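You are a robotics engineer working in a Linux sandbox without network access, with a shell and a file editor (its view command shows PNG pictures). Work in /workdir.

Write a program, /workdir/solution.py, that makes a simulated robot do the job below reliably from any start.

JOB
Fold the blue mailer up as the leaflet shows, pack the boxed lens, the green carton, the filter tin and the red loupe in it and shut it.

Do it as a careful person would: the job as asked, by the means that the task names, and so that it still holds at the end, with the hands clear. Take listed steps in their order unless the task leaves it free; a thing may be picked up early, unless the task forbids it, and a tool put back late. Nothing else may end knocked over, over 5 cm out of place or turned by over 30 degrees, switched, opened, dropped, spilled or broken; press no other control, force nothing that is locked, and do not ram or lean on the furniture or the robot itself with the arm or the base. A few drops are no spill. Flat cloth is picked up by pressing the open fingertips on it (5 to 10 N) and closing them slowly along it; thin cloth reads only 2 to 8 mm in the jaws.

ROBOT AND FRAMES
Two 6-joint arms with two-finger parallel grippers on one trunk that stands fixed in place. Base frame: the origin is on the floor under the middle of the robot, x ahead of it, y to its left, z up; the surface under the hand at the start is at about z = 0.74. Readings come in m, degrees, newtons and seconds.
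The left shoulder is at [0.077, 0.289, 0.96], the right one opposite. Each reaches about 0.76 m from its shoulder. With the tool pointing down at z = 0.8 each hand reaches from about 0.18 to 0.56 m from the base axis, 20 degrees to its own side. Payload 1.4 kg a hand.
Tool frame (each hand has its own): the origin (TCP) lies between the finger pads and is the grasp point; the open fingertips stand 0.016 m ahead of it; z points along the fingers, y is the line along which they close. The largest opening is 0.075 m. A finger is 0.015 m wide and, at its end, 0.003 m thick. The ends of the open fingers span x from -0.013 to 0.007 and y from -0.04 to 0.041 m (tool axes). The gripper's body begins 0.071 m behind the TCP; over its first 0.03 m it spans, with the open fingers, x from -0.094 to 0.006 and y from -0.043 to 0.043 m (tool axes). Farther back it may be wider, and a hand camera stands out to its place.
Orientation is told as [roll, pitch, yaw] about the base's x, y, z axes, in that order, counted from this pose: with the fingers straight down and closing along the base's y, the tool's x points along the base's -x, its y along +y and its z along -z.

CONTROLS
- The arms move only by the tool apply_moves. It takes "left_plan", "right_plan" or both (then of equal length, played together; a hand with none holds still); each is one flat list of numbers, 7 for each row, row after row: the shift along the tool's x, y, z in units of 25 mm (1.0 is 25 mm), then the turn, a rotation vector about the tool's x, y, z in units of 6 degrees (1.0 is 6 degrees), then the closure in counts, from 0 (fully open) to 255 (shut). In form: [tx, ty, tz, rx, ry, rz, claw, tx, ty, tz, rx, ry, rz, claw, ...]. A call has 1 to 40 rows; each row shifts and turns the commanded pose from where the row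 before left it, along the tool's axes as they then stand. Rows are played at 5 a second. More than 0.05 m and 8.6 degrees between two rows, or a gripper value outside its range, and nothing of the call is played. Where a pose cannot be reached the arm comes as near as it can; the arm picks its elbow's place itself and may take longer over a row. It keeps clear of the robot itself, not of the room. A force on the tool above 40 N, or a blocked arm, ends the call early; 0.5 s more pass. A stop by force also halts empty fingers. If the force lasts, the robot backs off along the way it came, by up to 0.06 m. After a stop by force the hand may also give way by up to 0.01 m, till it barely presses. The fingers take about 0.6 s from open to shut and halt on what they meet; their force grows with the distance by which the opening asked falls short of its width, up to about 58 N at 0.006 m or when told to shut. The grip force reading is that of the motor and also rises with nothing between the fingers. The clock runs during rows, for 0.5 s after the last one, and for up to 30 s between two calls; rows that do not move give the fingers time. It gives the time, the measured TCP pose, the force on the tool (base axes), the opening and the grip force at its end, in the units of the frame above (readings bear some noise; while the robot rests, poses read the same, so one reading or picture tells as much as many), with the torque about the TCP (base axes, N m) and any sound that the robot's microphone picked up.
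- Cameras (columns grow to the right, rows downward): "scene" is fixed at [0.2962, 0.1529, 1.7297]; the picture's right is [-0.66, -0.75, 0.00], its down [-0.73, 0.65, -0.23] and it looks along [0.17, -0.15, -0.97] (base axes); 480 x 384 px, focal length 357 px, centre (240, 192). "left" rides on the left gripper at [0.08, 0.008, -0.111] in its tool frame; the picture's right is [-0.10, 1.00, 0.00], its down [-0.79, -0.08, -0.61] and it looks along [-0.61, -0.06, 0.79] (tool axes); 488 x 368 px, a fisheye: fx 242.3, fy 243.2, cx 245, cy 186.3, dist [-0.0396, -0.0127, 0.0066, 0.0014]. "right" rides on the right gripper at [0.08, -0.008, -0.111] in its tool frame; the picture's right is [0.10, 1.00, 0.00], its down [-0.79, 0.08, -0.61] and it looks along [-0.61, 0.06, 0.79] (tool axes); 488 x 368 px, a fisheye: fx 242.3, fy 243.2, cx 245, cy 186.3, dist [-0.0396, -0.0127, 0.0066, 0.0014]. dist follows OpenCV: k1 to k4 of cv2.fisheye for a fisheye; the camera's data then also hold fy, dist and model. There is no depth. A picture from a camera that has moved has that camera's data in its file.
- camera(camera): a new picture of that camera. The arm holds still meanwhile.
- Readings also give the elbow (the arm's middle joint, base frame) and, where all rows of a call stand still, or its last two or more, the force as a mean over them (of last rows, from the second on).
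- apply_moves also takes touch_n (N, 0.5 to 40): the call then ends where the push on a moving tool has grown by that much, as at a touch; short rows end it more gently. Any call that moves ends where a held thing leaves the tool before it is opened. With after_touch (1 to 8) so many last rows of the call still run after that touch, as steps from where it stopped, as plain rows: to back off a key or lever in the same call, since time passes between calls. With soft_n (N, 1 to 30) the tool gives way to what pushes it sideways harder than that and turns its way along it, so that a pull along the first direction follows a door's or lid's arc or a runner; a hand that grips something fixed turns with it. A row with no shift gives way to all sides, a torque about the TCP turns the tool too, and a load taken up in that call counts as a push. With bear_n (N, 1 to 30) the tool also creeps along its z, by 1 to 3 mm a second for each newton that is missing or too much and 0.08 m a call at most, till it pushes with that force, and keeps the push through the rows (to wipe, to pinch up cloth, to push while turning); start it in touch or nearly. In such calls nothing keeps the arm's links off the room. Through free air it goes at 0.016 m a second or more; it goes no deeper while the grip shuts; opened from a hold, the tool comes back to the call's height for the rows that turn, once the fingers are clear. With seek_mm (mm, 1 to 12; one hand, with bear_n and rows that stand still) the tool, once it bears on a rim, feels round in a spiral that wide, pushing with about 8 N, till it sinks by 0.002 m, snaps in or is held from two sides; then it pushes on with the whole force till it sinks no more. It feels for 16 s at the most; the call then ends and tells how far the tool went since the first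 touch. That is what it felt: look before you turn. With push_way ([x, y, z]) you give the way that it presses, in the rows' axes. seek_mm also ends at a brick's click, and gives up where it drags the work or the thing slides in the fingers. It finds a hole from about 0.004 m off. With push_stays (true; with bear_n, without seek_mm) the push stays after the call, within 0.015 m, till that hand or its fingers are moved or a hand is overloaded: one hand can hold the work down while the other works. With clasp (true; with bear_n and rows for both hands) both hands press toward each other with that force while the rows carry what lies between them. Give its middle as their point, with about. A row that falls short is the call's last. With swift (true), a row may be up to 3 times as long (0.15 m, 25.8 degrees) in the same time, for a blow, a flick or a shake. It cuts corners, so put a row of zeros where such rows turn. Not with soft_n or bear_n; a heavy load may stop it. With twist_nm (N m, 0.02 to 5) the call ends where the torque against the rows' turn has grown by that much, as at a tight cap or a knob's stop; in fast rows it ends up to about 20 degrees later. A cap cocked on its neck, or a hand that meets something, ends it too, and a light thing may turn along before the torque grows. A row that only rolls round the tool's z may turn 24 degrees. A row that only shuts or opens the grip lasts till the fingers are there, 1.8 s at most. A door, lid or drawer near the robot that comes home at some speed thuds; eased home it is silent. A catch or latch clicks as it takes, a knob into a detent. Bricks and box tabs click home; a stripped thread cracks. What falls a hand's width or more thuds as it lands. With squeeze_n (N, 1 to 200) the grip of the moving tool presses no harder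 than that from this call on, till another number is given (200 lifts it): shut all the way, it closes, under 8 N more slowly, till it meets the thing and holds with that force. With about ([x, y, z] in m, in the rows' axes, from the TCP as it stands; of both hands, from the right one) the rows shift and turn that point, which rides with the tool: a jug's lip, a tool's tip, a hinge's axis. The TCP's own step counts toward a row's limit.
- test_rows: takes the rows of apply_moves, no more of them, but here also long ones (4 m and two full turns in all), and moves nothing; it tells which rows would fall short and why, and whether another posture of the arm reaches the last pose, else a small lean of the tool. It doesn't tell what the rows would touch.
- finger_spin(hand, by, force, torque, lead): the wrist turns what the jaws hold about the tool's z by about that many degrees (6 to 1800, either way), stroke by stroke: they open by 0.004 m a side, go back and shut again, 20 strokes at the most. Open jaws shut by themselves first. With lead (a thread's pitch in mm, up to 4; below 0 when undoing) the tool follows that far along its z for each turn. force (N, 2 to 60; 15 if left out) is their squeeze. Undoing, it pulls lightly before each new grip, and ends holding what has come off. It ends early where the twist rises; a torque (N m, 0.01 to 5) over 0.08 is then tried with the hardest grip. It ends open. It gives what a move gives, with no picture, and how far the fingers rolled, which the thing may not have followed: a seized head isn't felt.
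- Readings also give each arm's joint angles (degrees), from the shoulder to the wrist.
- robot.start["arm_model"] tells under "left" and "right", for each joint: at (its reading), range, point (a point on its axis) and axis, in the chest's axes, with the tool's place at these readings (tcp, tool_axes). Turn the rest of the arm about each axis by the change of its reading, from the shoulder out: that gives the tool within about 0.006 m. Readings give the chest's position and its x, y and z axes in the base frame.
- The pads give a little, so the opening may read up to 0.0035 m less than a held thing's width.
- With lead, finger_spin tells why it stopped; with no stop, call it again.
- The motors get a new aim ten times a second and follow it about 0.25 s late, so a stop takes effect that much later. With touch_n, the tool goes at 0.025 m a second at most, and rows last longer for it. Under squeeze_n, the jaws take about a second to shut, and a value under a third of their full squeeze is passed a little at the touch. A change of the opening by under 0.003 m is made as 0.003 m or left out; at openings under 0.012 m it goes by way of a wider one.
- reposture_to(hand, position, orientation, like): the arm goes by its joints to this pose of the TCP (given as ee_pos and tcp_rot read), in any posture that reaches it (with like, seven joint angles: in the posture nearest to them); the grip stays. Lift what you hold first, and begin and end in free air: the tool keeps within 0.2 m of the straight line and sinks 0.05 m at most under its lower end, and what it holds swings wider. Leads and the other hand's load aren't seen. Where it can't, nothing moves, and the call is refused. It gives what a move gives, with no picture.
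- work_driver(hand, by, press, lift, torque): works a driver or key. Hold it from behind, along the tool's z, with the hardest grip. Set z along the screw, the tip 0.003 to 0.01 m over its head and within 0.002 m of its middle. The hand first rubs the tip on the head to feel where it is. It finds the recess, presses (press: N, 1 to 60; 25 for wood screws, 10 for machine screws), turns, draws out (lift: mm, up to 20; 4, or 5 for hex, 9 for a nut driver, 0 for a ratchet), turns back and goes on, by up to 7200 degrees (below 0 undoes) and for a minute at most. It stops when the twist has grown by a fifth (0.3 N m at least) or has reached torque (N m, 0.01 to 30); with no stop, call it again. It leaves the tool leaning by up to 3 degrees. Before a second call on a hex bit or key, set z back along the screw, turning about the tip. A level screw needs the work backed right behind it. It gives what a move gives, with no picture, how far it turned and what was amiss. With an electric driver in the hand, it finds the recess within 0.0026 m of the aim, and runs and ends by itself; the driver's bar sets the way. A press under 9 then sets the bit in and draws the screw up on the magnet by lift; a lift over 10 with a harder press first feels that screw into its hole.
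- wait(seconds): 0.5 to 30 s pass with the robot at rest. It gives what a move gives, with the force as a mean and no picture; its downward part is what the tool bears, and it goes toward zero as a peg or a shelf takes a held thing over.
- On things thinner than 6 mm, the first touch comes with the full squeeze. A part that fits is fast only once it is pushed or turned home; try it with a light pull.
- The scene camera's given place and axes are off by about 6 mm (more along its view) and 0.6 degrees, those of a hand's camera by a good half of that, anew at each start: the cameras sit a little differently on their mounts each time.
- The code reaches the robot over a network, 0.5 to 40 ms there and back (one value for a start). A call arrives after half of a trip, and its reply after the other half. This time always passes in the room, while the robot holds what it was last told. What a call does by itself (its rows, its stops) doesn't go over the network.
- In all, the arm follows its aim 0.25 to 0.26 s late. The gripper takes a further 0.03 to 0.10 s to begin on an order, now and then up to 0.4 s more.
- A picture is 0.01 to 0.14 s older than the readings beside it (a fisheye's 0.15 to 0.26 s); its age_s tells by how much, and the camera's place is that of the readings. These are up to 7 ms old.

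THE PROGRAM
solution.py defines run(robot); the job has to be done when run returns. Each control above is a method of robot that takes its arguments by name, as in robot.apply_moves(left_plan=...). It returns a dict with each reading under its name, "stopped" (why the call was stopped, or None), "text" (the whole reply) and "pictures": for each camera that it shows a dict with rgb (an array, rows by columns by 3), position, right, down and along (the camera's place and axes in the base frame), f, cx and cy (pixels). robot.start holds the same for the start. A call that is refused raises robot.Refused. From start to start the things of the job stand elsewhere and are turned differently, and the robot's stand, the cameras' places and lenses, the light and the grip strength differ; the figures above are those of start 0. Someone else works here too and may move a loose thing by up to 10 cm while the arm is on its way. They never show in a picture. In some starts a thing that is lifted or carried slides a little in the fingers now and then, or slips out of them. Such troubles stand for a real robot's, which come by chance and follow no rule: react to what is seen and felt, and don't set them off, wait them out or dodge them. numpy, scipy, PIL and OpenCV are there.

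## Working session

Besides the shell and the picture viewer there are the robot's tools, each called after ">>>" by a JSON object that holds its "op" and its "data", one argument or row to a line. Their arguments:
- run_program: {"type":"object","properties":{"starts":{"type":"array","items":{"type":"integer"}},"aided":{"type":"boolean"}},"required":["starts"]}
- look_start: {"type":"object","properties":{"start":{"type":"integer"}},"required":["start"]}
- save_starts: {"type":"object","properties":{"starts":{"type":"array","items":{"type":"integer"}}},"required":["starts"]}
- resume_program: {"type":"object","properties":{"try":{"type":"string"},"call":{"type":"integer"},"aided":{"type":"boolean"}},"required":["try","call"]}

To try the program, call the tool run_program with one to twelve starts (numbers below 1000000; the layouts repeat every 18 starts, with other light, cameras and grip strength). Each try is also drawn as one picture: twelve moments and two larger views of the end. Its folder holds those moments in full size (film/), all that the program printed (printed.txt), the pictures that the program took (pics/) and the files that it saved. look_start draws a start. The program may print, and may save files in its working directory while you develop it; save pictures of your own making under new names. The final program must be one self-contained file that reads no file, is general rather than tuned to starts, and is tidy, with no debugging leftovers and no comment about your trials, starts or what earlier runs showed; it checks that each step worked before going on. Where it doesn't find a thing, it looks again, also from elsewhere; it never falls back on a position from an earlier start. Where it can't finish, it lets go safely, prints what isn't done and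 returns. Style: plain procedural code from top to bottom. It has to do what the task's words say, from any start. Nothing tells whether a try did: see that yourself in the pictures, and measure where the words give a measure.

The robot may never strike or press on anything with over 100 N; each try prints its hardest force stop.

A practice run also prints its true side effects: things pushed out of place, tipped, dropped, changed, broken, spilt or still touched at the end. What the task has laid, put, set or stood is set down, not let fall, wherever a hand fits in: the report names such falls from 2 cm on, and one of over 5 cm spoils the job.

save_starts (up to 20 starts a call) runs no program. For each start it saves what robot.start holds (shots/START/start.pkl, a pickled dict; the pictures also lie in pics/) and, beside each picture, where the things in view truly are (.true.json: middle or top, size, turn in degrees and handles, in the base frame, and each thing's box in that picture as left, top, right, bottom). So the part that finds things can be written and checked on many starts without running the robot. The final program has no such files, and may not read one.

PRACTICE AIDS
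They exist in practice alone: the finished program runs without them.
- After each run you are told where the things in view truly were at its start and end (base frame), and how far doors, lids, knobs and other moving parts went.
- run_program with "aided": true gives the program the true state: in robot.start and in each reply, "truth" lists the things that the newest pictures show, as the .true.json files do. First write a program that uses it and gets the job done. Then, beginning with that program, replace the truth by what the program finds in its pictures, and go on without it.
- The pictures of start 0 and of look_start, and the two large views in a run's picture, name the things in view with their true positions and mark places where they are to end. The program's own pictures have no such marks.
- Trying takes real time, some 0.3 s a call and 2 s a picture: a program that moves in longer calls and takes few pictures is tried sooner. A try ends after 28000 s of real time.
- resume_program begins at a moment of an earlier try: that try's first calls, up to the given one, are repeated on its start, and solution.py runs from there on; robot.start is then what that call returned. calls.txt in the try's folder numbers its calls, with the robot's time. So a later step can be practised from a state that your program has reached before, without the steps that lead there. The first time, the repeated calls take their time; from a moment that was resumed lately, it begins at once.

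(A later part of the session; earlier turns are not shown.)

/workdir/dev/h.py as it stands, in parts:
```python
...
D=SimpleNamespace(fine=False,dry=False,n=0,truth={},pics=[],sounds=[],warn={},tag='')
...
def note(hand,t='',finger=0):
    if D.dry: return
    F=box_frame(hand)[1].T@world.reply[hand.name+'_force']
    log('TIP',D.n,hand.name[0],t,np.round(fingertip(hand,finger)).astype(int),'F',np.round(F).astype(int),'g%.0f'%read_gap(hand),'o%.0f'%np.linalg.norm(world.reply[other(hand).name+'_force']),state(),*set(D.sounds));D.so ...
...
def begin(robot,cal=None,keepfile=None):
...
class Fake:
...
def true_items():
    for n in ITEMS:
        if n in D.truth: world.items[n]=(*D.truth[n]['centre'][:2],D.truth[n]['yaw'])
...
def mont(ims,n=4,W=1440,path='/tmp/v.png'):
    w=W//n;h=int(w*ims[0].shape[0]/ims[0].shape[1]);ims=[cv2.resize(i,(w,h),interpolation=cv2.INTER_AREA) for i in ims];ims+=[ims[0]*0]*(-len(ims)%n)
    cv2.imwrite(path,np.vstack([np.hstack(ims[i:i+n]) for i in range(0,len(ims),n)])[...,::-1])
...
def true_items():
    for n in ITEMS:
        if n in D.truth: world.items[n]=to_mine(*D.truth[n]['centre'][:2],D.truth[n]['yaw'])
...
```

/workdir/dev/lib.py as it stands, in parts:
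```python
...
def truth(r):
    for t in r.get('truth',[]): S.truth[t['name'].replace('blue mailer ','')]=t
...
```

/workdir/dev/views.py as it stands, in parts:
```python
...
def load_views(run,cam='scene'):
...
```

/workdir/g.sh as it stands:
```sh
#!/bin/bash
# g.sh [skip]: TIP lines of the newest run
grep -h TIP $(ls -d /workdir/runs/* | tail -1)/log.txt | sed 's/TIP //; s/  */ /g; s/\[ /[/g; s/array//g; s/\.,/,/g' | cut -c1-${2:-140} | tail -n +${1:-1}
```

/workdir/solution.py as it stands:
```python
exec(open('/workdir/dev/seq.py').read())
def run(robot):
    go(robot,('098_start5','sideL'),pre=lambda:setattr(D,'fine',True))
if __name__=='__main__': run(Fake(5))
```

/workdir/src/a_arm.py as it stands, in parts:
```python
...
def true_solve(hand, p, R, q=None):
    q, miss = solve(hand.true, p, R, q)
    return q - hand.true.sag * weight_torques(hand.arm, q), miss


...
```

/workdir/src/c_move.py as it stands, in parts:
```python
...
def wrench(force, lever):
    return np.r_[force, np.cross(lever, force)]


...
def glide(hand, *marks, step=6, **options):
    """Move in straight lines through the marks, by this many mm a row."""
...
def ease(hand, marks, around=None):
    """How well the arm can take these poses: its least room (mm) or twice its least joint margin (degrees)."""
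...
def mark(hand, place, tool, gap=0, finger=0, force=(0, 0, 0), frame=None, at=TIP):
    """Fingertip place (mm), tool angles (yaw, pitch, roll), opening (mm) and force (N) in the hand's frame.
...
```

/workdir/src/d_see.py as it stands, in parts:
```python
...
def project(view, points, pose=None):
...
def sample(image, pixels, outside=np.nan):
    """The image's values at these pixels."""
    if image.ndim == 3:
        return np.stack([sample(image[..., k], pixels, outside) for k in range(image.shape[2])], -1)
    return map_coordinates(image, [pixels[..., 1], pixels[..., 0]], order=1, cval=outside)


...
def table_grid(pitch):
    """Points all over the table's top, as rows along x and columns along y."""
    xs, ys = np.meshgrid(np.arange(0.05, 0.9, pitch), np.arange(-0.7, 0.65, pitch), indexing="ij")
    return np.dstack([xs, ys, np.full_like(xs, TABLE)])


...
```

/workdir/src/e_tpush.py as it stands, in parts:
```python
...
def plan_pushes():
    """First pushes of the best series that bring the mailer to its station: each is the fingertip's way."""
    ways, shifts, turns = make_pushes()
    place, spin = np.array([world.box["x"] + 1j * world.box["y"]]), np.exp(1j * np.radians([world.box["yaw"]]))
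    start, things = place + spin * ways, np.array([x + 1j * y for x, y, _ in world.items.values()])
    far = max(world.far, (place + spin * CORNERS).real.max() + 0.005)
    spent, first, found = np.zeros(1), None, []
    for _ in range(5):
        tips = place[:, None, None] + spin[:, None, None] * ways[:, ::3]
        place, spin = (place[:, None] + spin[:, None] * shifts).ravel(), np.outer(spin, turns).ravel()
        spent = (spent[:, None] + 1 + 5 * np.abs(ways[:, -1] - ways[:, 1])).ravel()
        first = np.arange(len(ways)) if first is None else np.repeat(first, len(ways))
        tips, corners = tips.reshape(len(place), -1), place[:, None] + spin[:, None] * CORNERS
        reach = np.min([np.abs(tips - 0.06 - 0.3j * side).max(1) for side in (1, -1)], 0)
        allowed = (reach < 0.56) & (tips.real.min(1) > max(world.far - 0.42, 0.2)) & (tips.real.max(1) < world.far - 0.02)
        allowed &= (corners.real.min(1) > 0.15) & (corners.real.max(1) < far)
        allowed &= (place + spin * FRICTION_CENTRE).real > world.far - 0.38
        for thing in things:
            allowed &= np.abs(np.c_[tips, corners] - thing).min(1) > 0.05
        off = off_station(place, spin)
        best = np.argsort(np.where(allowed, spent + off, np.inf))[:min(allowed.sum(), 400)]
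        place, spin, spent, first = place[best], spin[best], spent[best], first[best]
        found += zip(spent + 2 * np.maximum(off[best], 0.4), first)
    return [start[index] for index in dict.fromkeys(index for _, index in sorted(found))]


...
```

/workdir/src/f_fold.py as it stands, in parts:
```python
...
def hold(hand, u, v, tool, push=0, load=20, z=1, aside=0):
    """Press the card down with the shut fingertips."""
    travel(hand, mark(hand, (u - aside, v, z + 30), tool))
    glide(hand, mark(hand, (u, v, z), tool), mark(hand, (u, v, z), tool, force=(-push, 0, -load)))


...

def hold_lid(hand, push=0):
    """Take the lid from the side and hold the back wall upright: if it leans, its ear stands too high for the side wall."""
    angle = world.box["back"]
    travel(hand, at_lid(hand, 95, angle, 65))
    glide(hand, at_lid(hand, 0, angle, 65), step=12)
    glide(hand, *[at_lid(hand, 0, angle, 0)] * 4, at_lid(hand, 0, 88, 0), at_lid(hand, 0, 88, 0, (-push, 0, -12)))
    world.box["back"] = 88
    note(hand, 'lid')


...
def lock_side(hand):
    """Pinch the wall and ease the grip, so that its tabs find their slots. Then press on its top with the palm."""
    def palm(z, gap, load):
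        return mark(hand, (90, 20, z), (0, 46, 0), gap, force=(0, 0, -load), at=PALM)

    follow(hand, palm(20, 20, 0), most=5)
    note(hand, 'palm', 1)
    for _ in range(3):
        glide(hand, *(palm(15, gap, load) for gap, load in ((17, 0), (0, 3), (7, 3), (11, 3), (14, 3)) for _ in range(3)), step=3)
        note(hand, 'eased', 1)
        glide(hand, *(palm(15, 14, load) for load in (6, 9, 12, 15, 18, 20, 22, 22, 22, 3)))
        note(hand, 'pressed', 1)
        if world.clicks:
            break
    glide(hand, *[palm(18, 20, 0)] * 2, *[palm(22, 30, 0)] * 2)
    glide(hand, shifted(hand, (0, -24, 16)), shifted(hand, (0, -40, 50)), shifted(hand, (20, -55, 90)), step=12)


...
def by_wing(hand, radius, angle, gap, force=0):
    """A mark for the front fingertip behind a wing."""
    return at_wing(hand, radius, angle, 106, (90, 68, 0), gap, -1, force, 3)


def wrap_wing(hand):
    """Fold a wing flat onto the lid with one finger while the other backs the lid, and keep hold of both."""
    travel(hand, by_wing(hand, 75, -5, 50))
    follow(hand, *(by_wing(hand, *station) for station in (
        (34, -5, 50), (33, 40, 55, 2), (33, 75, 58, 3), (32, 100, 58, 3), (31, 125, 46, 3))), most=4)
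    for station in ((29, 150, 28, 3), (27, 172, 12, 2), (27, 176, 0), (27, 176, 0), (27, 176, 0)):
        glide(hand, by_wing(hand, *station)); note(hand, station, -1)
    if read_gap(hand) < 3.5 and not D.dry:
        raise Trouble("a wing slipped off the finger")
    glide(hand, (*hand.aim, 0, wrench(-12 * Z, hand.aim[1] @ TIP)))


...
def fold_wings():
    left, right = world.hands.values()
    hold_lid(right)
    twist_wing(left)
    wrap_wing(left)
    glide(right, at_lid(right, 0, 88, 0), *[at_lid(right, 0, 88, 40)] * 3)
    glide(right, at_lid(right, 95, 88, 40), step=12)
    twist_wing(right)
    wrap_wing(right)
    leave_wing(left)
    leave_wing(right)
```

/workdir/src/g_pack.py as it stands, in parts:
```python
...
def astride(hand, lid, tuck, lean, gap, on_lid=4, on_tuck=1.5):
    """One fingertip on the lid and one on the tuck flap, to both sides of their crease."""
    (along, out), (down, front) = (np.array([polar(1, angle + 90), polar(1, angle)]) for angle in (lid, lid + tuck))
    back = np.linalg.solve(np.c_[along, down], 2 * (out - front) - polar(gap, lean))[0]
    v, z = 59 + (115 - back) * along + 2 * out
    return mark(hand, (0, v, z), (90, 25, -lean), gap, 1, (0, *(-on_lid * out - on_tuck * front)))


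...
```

```bash
cd /workdir; cat > /tmp/t.py <<'E'
exec(open('/workdir/dev/seq.py').read())
L,R=begin(Fake(5),keepfile=('102_start5','carton'))
for x in (.385,.41,.43):
  world.box.update(x=x,y=0)
  for u in (0,25):
    for pitch in (25,35,45,55):
        ms=[mark(R,(u,v,z),(90,pitch,-lean),gap,1) for v,z,lean,gap in ((68,205,0,48),(62,175,0,42),(0,135,12,38),(-32,95,28,38),(-26,70,-5,70),(-32,60,-8,70),(-32,100,-8,70))]
        print(x,u,pitch,[round(ease(R,[m])) for m in ms])
E
python3 /tmp/t.py
```

```text
0.385 0 25 [35, 51, 115, 94, 108, 106, 90]
0.385 0 35 [59, 73, 124, 77, 114, 111, 111]
0.385 0 45 [83, 96, 108, 63, 98, 95, 94]
0.385 0 55 [77, 78, 94, 53, 81, 78, 78]
0.385 25 25 [38, 53, 116, 84, 109, 107, 90]
0.385 25 35 [59, 73, 116, 68, 112, 109, 109]
0.385 25 45 [79, 93, 102, 56, 95, 92, 92]
0.385 25 55 [74, 74, 90, 47, 77, 74, 74]
0.41 0 25 [22, 41, 111, 101, 102, 99, 83]
0.41 0 35 [50, 65, 132, 85, 113, 109, 106]
0.41 0 45 [74, 88, 113, 72, 96, 93, 93]
0.41 0 55 [76, 76, 92, 63, 79, 76, 76]
0.41 25 25 [27, 44, 112, 91, 103, 100, 84]
0.41 25 35 [50, 65, 127, 77, 111, 107, 105]
0.41 25 45 [71, 85, 109, 65, 93, 90, 90]
0.41 25 55 [73, 73, 88, 57, 75, 72, 72]
0.43 0 25 [-100, 30, 107, 108, 96, 93, 78]
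0.43 0 35 [40, 56, 128, 92, 112, 108, 100]
0.43 0 45 [66, 81, 111, 80, 94, 91, 91]
0.43 0 55 [75, 75, 90, 71, 77, 74, 74]
0.43 25 25 [15, 35, 109, 98, 97, 94, 79]
0.43 25 35 [41, 57, 128, 84, 110, 106, 99]
0.43 25 45 [64, 78, 107, 73, 92, 89, 89]
0.43 25 55 [72, 72, 86, 65, 73, 71, 71]
```

```bash
cd /workdir; cat > /tmp/e.py <<'E'
import sys;sys.path.insert(0,'/workdir/dev');from ed import *
f='src/f_fold.py'
sub('src/g_pack.py',"(90, 25, -lean)","(90, 35, -lean)")
sub(f,"def hold_lid(hand, push=0):","def hold_lid(hand, push=0, load=12):")
sub(f,"(-push, 0, -12)))","(-push, 0, -load)))")
sub(f,"    hold_lid(right)\n","    hold_lid(right, load=6)\n")
sub(f,"wrench(-12 * Z,","wrench(-6 * Z,")
sub(f,"    for _ in range(3):\n        glide(hand, *(palm(15","    for _ in range(5):\n        glide(hand, *(palm(15")
sub(f,"""    for station in ((29, 150, 28, 3), (27, 172, 12, 2), (27, 176, 0), (27, 176, 0), (27, 176, 0)):
        glide(hand, by_wing(hand, *station)); note(hand, station, -1)
""","""    glide(hand, *(by_wing(hand, *station) for station in ((29, 150, 28, 3), (27, 172, 12, 2), *[(27, 176, 0)] * 4)))
    note(hand, 'wrapped')
""")
E
python3 /tmp/e.py; sed -i "s/,pre=.*$/)/" solution.py; cat solution.py
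```

```text
exec(open('/workdir/dev/seq.py').read())
def run(robot):
    go(robot,('098_start5','sideL'))
if __name__=='__main__': run(Fake(5))
```

>>> {"op": "resume_program", "data": {
  "try": "098_start5",
  "call": 565,
  "aided": true
}}

```text
start 5: the program ran to its end; ended at 1436 s after 122 calls; force stops 0; side effects: none; picture: runs/103_start5/film.png
truly, at the start (base frame, m): blue mailer middle [0.414, 0.017, 0.741], turned -122.0 degrees; boxed lens middle [0.407, 0.265, 0.753], turned -54.0 degrees; blue mailer inside top [0.417, 0.015, 0.743], turned -122.0 degrees; green carton middle [0.369, 0.437, 0.751], turned -39.0 degrees; filter tin middle [0.473, -0.269, 0.75], turned -14.0 degrees; red loupe middle [0.615, -0.27, 0.754], turned 93.0 degrees; blue mailer right wall top middle [0.332, -0.114, 0.741], turned to 0.0 degrees (shut 90.0, open 0.0); blue mailer right outer wall middle [0.349, -0.087, 0.741], turned to -0.0 degrees (shut 90.0, open 0.0); blue mailer right inner wall middle [0.315, -0.141, 0.741], turned to 0.0 degrees (shut 90.0, open 0.0); blue mailer right front ear middle [0.279, -0.035, 0.741], turned to -0.0 degrees (shut 90.0, open 0.0); blue mailer right back ear middle [0.426, -0.127, 0.741], turned to 0.0 degrees (shut 90.0, open 0.0); blue mailer left front ear middle [0.401, 0.162, 0.741], turned to -0.0 degrees (shut 90.0, open 0.0); blue mailer front wall middle [0.339, 0.064, 0.741], turned to 0.0 degrees (shut 90.0, open 0.0); blue mailer left wall top middle [0.495, 0.149, 0.741], turned to 0.0 degrees (shut 90.0, open 0.0); blue mailer back wall middle [0.489, -0.029, 0.741], turned to -0.0 degrees (shut 90.0, open 0.0); blue mailer left outer wall middle [0.478, 0.122, 0.741], turned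 to -0.0 degrees (shut 90.0, open 0.0)
truly, at the end (base frame, m): blue mailer middle [0.42, 0.009, 0.741], turned -90.0 degrees; boxed lens middle [0.45, 0.038, 0.756], turned -92.0 degrees; blue mailer inside top [0.424, 0.009, 0.743], turned -90.0 degrees; green carton middle [0.398, -0.018, 0.754], turned -91.0 degrees; filter tin middle [0.403, 0.043, 0.753], turned 146.0 degrees; red loupe middle [0.456, -0.023, 0.757], turned 61.0 degrees; blue mailer left wall top middle [0.42, 0.099, 0.8], turned to 90.1 degrees (shut 90.0, open 0.0); blue mailer left lid wing middle [0.459, 0.091, 0.859], turned to 91.0 degrees (shut 90.0, open 0.0); blue mailer left outer wall middle [0.42, 0.103, 0.771], turned to 89.5 degrees (shut 90.0, open 0.0); blue mailer right wall top middle [0.42, -0.081, 0.799], turned to 93.5 degrees (shut 90.0, open 0.0); blue mailer left inner wall middle [0.42, 0.095, 0.771], turned to 89.2 degrees (shut 90.0, open 0.0); blue mailer right lid wing middle [0.459, -0.072, 0.859], turned to 92.4 degrees (shut 90.0, open 0.0); blue mailer right outer wall middle [0.42, -0.084, 0.771], turned to 89.5 degrees (shut 90.0, open 0.0); blue mailer right inner wall middle [0.42, -0.077, 0.771], turned to 85.8 degrees (shut 90.0, open 0.0); blue mailer tuck flap middle [0.457, 0.009, 0.921], turned to 75.4 degrees (shut 90.0, open 0.0); blue mailer front wall middle [0.362, 0.009, 0.77], turned to 90.5 degrees (shut 90.0, open 0.0)
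truly, parts that move: blue mailer right wall top turns from 90 (shut) to 0 (open) degrees: 0 at the start, 0 to 93.6 on the way, 93.5 at the end; blue mailer right outer wall turns from 90 (shut) to 0 (open) degrees: -0 at the start, -0 to 89.5 on the way, 89.5 at the end; blue mailer right inner wall turns from 90 (shut) to 0 (open) degrees: 0 at the start, 0 to 85.8 on the way, 85.8 at the end; blue mailer right front ear turns from 90 (shut) to 0 (open) degrees: -0 at the start, -0 to -0 on the way, -0 at the end; blue mailer right back ear turns from 90 (shut) to 0 (open) degrees: 0 at the start, 0 to 0 on the way, 0 at the end; blue mailer left front ear turns from 90 (shut) to 0 (open) degrees: -0 at the start, -0 to 97 on the way, 89.5 at the end; blue mailer front wall turns from 90 (shut) to 0 (open) degrees: 0 at the start, 0 to 90.6 on the way, 90.5 at the end; blue mailer left wall top turns from 90 (shut) to 0 (open) degrees: 0 at the start, 0 to 99.4 on the way, 90.1 at the end
```

```bash
cd /workdir; ./g.sh 12 | grep -v -E "grip|lifted|keep (loupe|lens|tin)|^(red|boxed|filter|green)|set"
```

```text
579 l (76, 20) [75 11 17] F [-1 -2 0] g22 o11 fearL=90 outerL=89 topL=81 innerL=85 X=404 Y=2
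582 l palm [97 14 16] F [-2 -4 1] g19 o11 innerL=89
ODD 583 stopped in row 3 (left hand): the held thing left the tool; the commanded pose is now the measured one
585 l eased [99 13 7] F [0 -2 1] g14 o11 topL=70 innerL=108
586 l pressed [99 14 7] F [0 -2 1] g14 o13 
587 l eased [99 18 10] F [1 0 1] g14 o11 lid=2 topL=77 innerL=102
588 l pressed [99 16 6] F [-1 -3 4] g14 o12 topL=91 innerL=89 click, click heard: click, click
== keep lockL call 595 wingR=-1
598 r lid [63 61 97] F [1 -2 8] g2 o0 wingR=2 X=406 Y=6 tilt=2
601 l turned [94 46 119] F [0 1 1] g2 o7 lid=4 wingL=60
614 l wrapped [60 62 107] F [3 2 1] g6 o8 wingL=172
620 r turned [92 43 118] F [-1 2 -1] g2 o8 wingR=61 X=408 Y=4
632 r wrapped [59 63 105] F [5 1 2] g6 o7 wingR=172
== keep wings call 638 lid=1 wingR=103 wingL=103 X=420 Y=9 tilt=0
resync right 6 5
648 r out [33 -17 111] F [0 1 -1] g44 o0 tuck=83 wingR=96
items loupe[-30 32 14] -29 t0 lens[397 78 10] 60 t0 tin[-407 31 7] -24 t0 carton[429 -57 8] 51 t0
660 l out [29 -21 111] F [0 1 -1] g58 o1 wingL=94
items loupe[-30 32 14] -29 t0 lens[31 25 13] -2 t0 tin[-407 31 7] -24 t0 carton[429 -57 8] 51 t0
672 r out [-36 -31 110] F [0 1 -2] g51 o1 lid=-1 tuck=77 wingL=91
items loupe[-30 32 14] -29 t0 lens[31 25 13] -2 t0 tin[36 -22 10] 56 t0 carton[429 -57 8] 51 t0
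684 l out [-29 -30 108] F [0 0 0] g62 o0 tuck=75 wingR=92
items loupe[-30 32 14] -29 t0 lens[31 25 13] -2 t0 tin[36 -22 10] 56 t0 carton[-26 -26 11] -1 t0
== keep carton call 687 
FAIL Trouble a pose is out of the right arm's reach | travel:208 < shut_lid:106 < <lambda>:35 < step:134 | l:[356. -126. 171.] F[-1.0, 0.2, 
```

```bash
cd /workdir; cat > /tmp/t.py <<'E'
exec(open('/workdir/dev/seq.py').read())
L,R=begin(Fake(5),keepfile=('103_start5','carton'))
print(world.box['x'],world.box['yaw'])
for pitch in (35,45):
  for z in (190,205,215):
    m=mark(R,(0,68,z),(90,pitch,0),48,1);print(pitch,z,true_solve(R,*m[:2]))
E
python3 /tmp/t.py; sed -n 92,112p src/g_pack.py
```

```text
0.42446274431834236 -90.22430148779151
35 190 (array([ 30.343,  42.846,  55.689,  62.768,  58.758, -52.468]), np.float64(4.1974314682368803e-07))
35 205 (array([ 30.337,  43.433,  51.245,  66.641,  58.762, -52.494]), np.float64(1.3403803668395368e-06))
35 215 (array([ 30.332,  44.069,  47.834,  69.427,  58.765, -52.512]), np.float64(3.2621472549869367e-06))
45 190 (array([ 27.209,  36.938,  69.289,  49.881,  49.47 , -51.913]), np.float64(3.077417512202871e-07))
45 205 (array([ 27.204,  36.854,  66.009,  53.26 ,  49.471, -51.939]), np.float64(3.660008622424119e-07))
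45 215 (array([ 27.2  ,  36.934,  63.603,  55.598,  49.471, -51.956]), np.float64(4.480368725781178e-07))

def astride(hand, lid, tuck, lean, gap, on_lid=4, on_tuck=1.5):
    """One fingertip on the lid and one on the tuck flap, to both sides of their crease."""
    (along, out), (down, front) = (np.array([polar(1, angle + 90), polar(1, angle)]) for angle in (lid, lid + tuck))
    back = np.linalg.solve(np.c_[along, down], 2 * (out - front) - polar(gap, lean))[0]
    v, z = 59 + (115 - back) * along + 2 * out
    return mark(hand, (0, v, z), (90, 35, -lean), gap, 1, (0, *(-on_lid * out - on_tuck * front)))


def shut_lid(hand):
    """Lead the lid down with one finger while the other keeps the tuck flap in, then press the lid home."""
    def tip(v, z, lean, gap, load=0):
        return mark(hand, (0, v, z), (90, 25, -lean), gap, 1, (0, 0, -load))

    travel(hand, tip(68, 215, 0, 48))
    glide(hand, tip(68, 178, 0, 48))
    for a in [(0, 105, 0, 42, 0, 2), (15, 110, 3, 40, 3), (30, 114, 6, 38), (45, 117, 12, 38), (58, 120, 20, 38), (67, 120, 25, 38), (75, 118, 28, 38)]:
        glide(hand, astride(hand, *a)); note(hand, a[:2], 1)
    for a in [(-18, 80, 10, 55, 4), (-26, 70, -5, 70, 5), (-32, 60, -8, 70, 6), (-32, 60, -8, 70, 14), (-32, 60, -8, 70), (-32, 100, -8, 70)]:
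        glide(hand, tip(*a)); note(hand, a, 1)
    rest(hand)
```

```bash
cd /workdir; sed -i 's/(90, 25, -lean)/(90, 35, -lean)/' src/g_pack.py; sed -i "s/'098_start5','sideL'/'103_start5','carton'/" solution.py; tail -2 runs/103_start5/calls.txt | cut -c1-150
```

```text
686 1436.4 s camera
687 1436.4 s camera
```

>>> {"op": "resume_program", "data": {
  "try": "103_start5",
  "call": 687,
  "aided": true
}}

```text
start 5: the program ran to its end; ended at 1470 s after 19 calls; force stops 0; side effects: none; picture: runs/104_start5/film.png
truly, at the start (base frame, m): blue mailer middle [0.414, 0.017, 0.741], turned -122.0 degrees; boxed lens middle [0.407, 0.265, 0.753], turned -54.0 degrees; blue mailer inside top [0.417, 0.015, 0.743], turned -122.0 degrees; green carton middle [0.369, 0.437, 0.751], turned -39.0 degrees; filter tin middle [0.473, -0.269, 0.75], turned -14.0 degrees; red loupe middle [0.615, -0.27, 0.754], turned 93.0 degrees; blue mailer right wall top middle [0.332, -0.114, 0.741], turned to 0.0 degrees (shut 90.0, open 0.0); blue mailer right outer wall middle [0.349, -0.087, 0.741], turned to -0.0 degrees (shut 90.0, open 0.0); blue mailer right inner wall middle [0.315, -0.141, 0.741], turned to 0.0 degrees (shut 90.0, open 0.0); blue mailer right front ear middle [0.279, -0.035, 0.741], turned to -0.0 degrees (shut 90.0, open 0.0); blue mailer right back ear middle [0.426, -0.127, 0.741], turned to 0.0 degrees (shut 90.0, open 0.0); blue mailer left front ear middle [0.401, 0.162, 0.741], turned to -0.0 degrees (shut 90.0, open 0.0); blue mailer front wall middle [0.339, 0.064, 0.741], turned to 0.0 degrees (shut 90.0, open 0.0); blue mailer left wall top middle [0.495, 0.149, 0.741], turned to 0.0 degrees (shut 90.0, open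 0.0); blue mailer back wall middle [0.489, -0.029, 0.741], turned to -0.0 degrees (shut 90.0, open 0.0); blue mailer left outer wall middle [0.478, 0.122, 0.741], turned to -0.0 degrees (shut 90.0, open 0.0)
truly, at the end (base frame, m): blue mailer middle [0.42, 0.009, 0.741], turned -90.0 degrees; boxed lens middle [0.449, 0.038, 0.756], turned -92.0 degrees; filter tin middle [0.403, 0.043, 0.753], turned 146.0 degrees; red loupe middle [0.456, -0.023, 0.757], turned 61.0 degrees; blue mailer left wall top middle [0.42, 0.099, 0.8], turned to 90.1 degrees (shut 90.0, open 0.0); blue mailer left front ear middle [0.387, 0.099, 0.77], turned to 89.5 degrees (shut 90.0, open 0.0); blue mailer left outer wall middle [0.42, 0.103, 0.771], turned to 89.5 degrees (shut 90.0, open 0.0); blue mailer right wall top middle [0.42, -0.081, 0.799], turned to 93.5 degrees (shut 90.0, open 0.0); blue mailer left inner wall middle [0.42, 0.095, 0.771], turned to 89.2 degrees (shut 90.0, open 0.0); blue mailer left lid wing middle [0.42, 0.091, 0.776], turned to 91.0 degrees (shut 90.0, open 0.0); blue mailer right outer wall middle [0.42, -0.084, 0.771], turned to 89.5 degrees (shut 90.0, open 0.0); blue mailer right inner wall middle [0.42, -0.077, 0.771], turned to 85.8 degrees (shut 90.0, open 0.0); blue mailer right lid wing middle [0.42, -0.072, 0.776], turned to 92.4 degrees (shut 90.0, open 0.0); blue mailer front wall middle [0.361, 0.009, 0.77], turned to 89.3 degrees (shut 90.0, open 0.0); blue mailer tuck flap middle [0.367, 0.009, 0.77], turned to 95.3 degrees (shut 90.0, open 0.0); blue mailer lid middle [0.42, 0.009, 0.797], turned to 91.0 degrees (shut 90.0, open 0.0)
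truly, parts that move: blue mailer right wall top turns from 90 (shut) to 0 (open) degrees: 0 at the start, 0 to 93.6 on the way, 93.5 at the end; blue mailer right outer wall turns from 90 (shut) to 0 (open) degrees: -0 at the start, -0 to 89.5 on the way, 89.5 at the end; blue mailer right inner wall turns from 90 (shut) to 0 (open) degrees: 0 at the start, 0 to 85.8 on the way, 85.8 at the end; blue mailer right front ear turns from 90 (shut) to 0 (open) degrees: -0 at the start, -0 to -0 on the way, -0 at the end; blue mailer right back ear turns from 90 (shut) to 0 (open) degrees: 0 at the start, 0 to 0 on the way, 0 at the end; blue mailer left front ear turns from 90 (shut) to 0 (open) degrees: -0 at the start, -0 to 97 on the way, 89.5 at the end; blue mailer front wall turns from 90 (shut) to 0 (open) degrees: 0 at the start, 0 to 90.6 on the way, 89.3 at the end; blue mailer left wall top turns from 90 (shut) to 0 (open) degrees: 0 at the start, 0 to 99.4 on the way, 90.1 at the end
```

```bash
cd /workdir; ./g.sh
```

```text
691 r (0, 105) [-2 60 161] F [0 1 2] g42 o1 front=90 back=90 lid=2 tuck=111 fearR=90 bearR=90 outerR=90 topR=94 innerR=86 wingR=92 fearL=90 
692 r (15, 110) [-2 33 147] F [0 1 3] g39 o1 back=91 lid=15 tuck=115
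693 r (30, 114) [-2 7 129] F [-2 2 3] g36 o1 lid=36 tuck=113
694 r (45, 117) [0 -7 110] F [-1 1 2] g36 o1 lid=52
695 r (58, 120) [1 -16 93] F [-1 0 3] g36 o1 lid=67 tuck=111
696 r (67, 120) [0 -20 83] F [-1 1 3] g36 o1 lid=74
697 r (75, 118) [1 -23 71] F [-1 -1 2] g36 o1 lid=82 tuck=108
698 r (-18, 80, 10, 55, 4) [4 -18 72] F [0 -1 1] g55 o1 tuck=98
699 r (-26, 70, -5, 70, 5) [4 -16 65] F [2 0 3] g70 o1 lid=86
700 r (-32, 60, -8, 70, 6) [3 -18 59] F [0 1 5] g70 o1 lid=91 tuck=96
701 r (-32, 60, -8, 70, 14) [5 -20 57] F [2 -2 13] g70 o2 
702 r (-32, 60, -8, 70) [1 -24 60] F [0 0 1] g70 o1 
703 r (-32, 100, -8, 70) [2 -31 98] F [0 0 -1] g70 o1 
items loupe[-30 32 14] -29 t0 lens[31 24 13] -2 t0 tin[36 -22 10] 56 t0 carton[-26 -27 11] -1 t0
== keep shut call 706 
```

View /workdir/runs/104_start5/film.png

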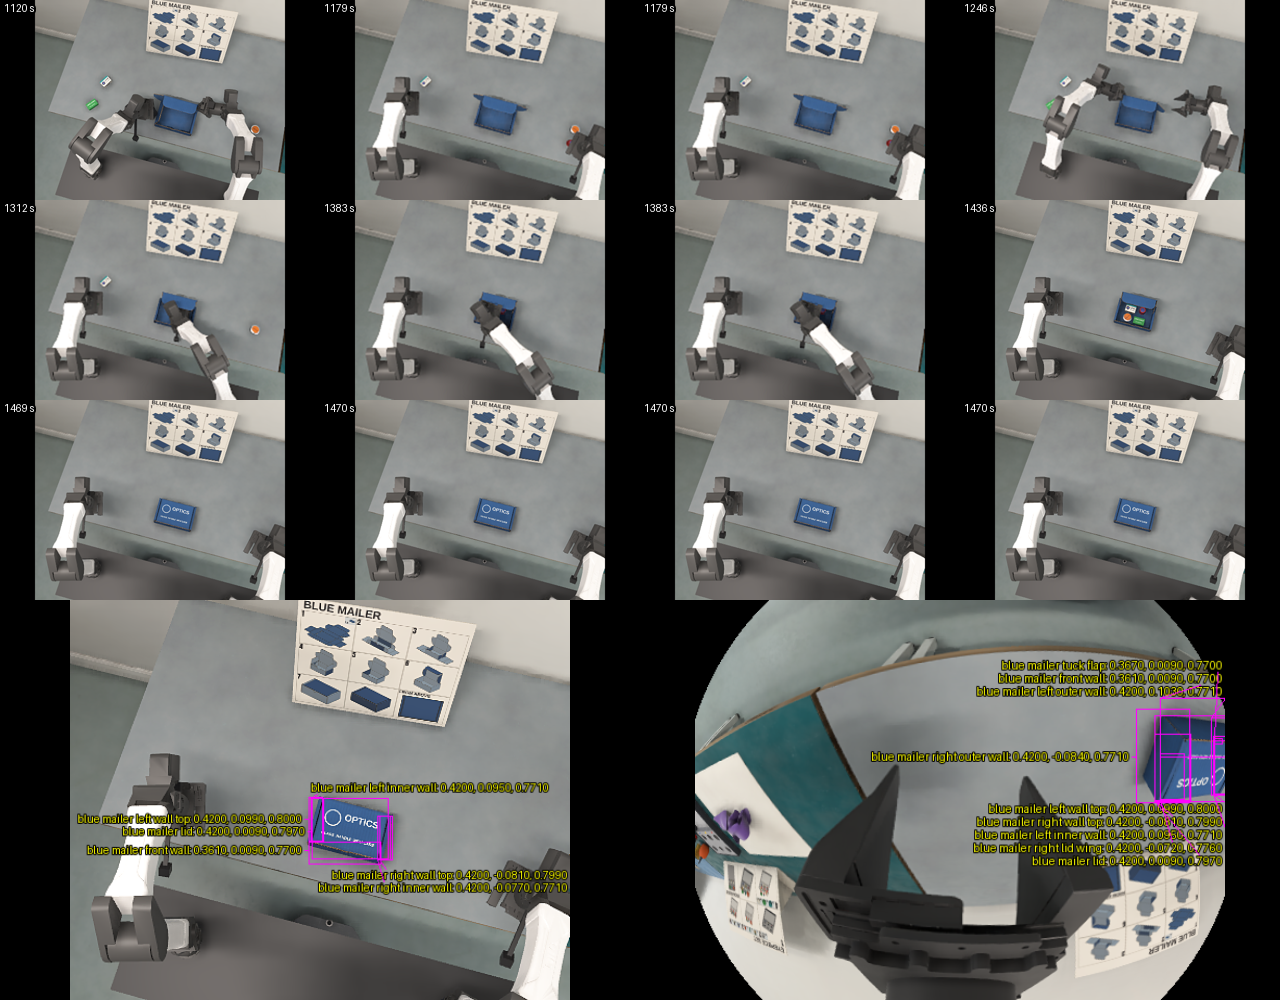

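```bash
cd /workdir; ls shots/5 shots/5/pics runs/104_start5
```

```text
runs/104_start5:
calls.txt
film
film.png
keep_shut.pkl
log.txt
pics
pics.pkl
printed.txt
solution.py

shots/5:
pics
start.pkl

shots/5/pics:
000_left.json
000_left.png
000_left.true.json
000_right.json
000_right.png
000_right.true.json
000_scene.json
000_scene.png
000_scene.true.json
```

```bash
cd /workdir; cat > /tmp/t.py <<'E'
exec(open('/workdir/dev/views.py').read())
ims=[]
for run in ('098_start0','098_start5','098_start9','096_start1_'[:-1]):
    V=load_views(run+'/' [:0],cam=('left','right','scene'))
    for name in ITEMS:
        # first scene view after cal, and the hand view before the pick
        for cam in ('scene','hand'):
            best=None
            for v in V:
                if v.tag not in('cal','clear') or not v.true_items or name not in v.fresh or (v.cam=='scene')!=(cam=='scene'): continue
                p=np.array([*v.true_items[name][:2],.755]);d=np.linalg.norm(p-v.t)
                if cam=='hand' and d<.17: continue
                if best is None or d<best[0]-.02: best=(d,v,p)
            if best is None: ims.append(np.zeros((160,160,3),np.uint8));continue
            d,v,p=best;c=np.int32(project(v,p));r=int(v.focal[0]*.06/d);o=np.pad(v.raw,((200,200),(200,200),(0,0)))[c[1]+200-r:c[1]+200+r,c[0]+200-r:c[0]+200+r]
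            ims.append(cv2.resize(o,(160,160),interpolation=cv2.INTER_CUBIC))
mont(ims,8,1280)
E
python3 /tmp/t.py
```

```text
(no output)
```

View /tmp/v.png

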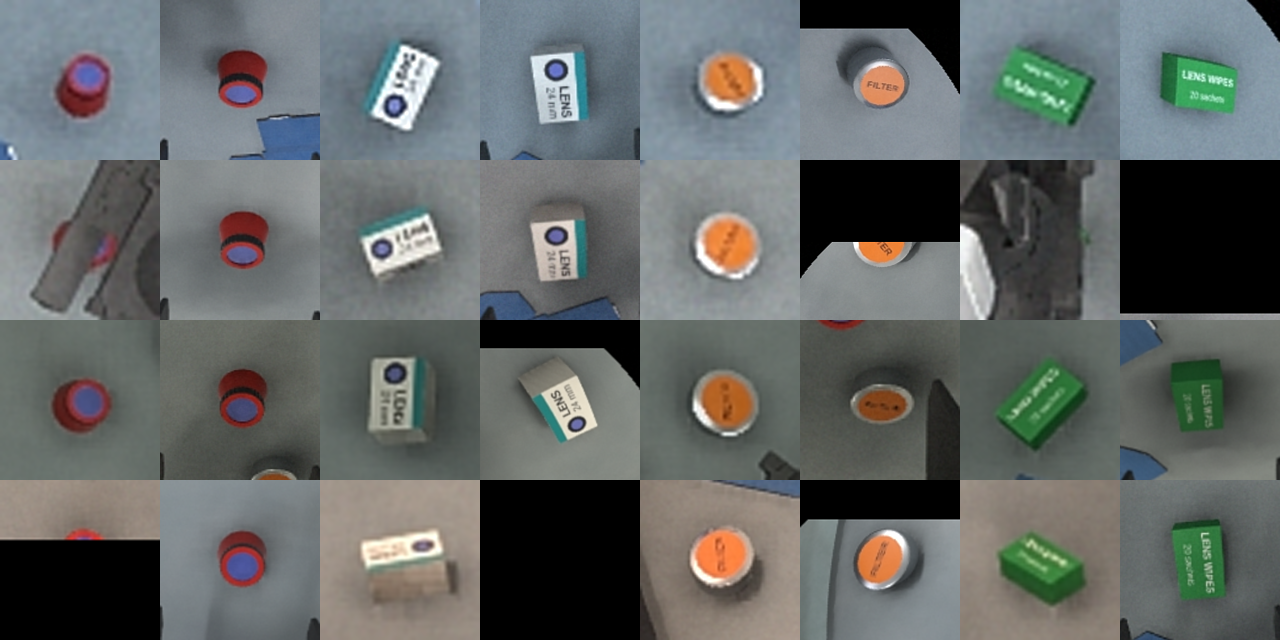

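```bash
cd /workdir; cat > /tmp/t.py <<'E'
exec(open('/workdir/dev/views.py').read())
acc={n:[] for n in ITEMS}
for run in ('098_start0','098_start5','098_start9','098_start12','098_start3','096_start14','096_start7'):
    for v in load_views(run,cam=('left','right','scene')):
        if v.tag!='clear' or not v.true_items: continue
        px=project(v,table_grid(0.02)[10:28,12:58]);ok=(sample(v.free,px,0)>.9)&(((table_grid(0.02)[10:28,12:58]-v.t)@v.R[:,2])>0.05)
        col=sample(v.rgb,px[ok]);col=col[(col[:,2]-col[:,0])/(col.sum(1)+30)<.15];tab=np.median(col,0)
        for n,it in ITEMS.items():
            if n not in v.fresh or v.cam=='scene': continue
            x,y,yaw=v.true_items[n];p=np.array([x,y,.74+it.size[2]/1e3]);d=np.linalg.norm(p-v.t)
            if d>.3 or (v.t-p)[2]/d<.75 or abs(D.truth[n]['centre'][2]-.752)>.01: continue
            g=np.dstack([*np.meshgrid(np.arange(-40,40,.25),-np.arange(-40,40,.25)),np.zeros((320,320))])/1e3@rot(Z,yaw).T+p
            im=sample(v.rgb,project(v,g),0)/tab
            if im.min()>0: acc[n].append(im)
ims=[]
for n,a in acc.items():
    print(n,len(a));ims+=[np.uint8(np.clip(i*110,0,255)) for i in [np.median(a,0),a[0],a[len(a)//2],a[-1]]]
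    m=np.median(a,0)
    for pt in {'red loupe':[(0,0),(13.5,0),(0,-13.5),(30,30)],'boxed lens':[(8,10),(0,-15),(0,15),(-15,2),(15,2),(30,30)],'filter tin':[(0,10),(20,0),(30,30)],'green carton':[(0,-13),(0,0),(0,5),(33,33)]}[n]:
        print('  ',pt,m[160-int(pt[1]*4),160+int(pt[0]*4)].round(2))
mont(ims,4,1280)
E
python3 /tmp/t.py
```

```text
red loupe 7
   (0, 0) [0.94 0.93 1.01]
   (13.5, 0) [1.03 0.93 0.93]
   (0, -13.5) [1.   0.93 0.93]
   (30, 30) [0.94 0.96 0.94]
boxed lens 12
   (8, 10) [0.95 0.97 0.96]
   (0, -15) [1.28 1.22 1.19]
   (0, 15) [0.6 0.9 0.9]
   (-15, 2) [0.86 0.84 0.96]
   (15, 2) [1.01 0.94 0.88]
   (30, 30) [0.77 0.77 0.76]
filter tin 11
   (0, 10) [1.66 0.93 0.41]
   (20, 0) [1.08 1.05 1.05]
   (30, 30) [1.05 1.04 1.04]
green carton 14
   (0, -13) [0.55 1.01 0.65]
   (0, 0) [0.55 0.98 0.64]
   (0, 5) [0.84 1.17 0.84]
   (33, 33) [0.84 0.84 0.85]
```

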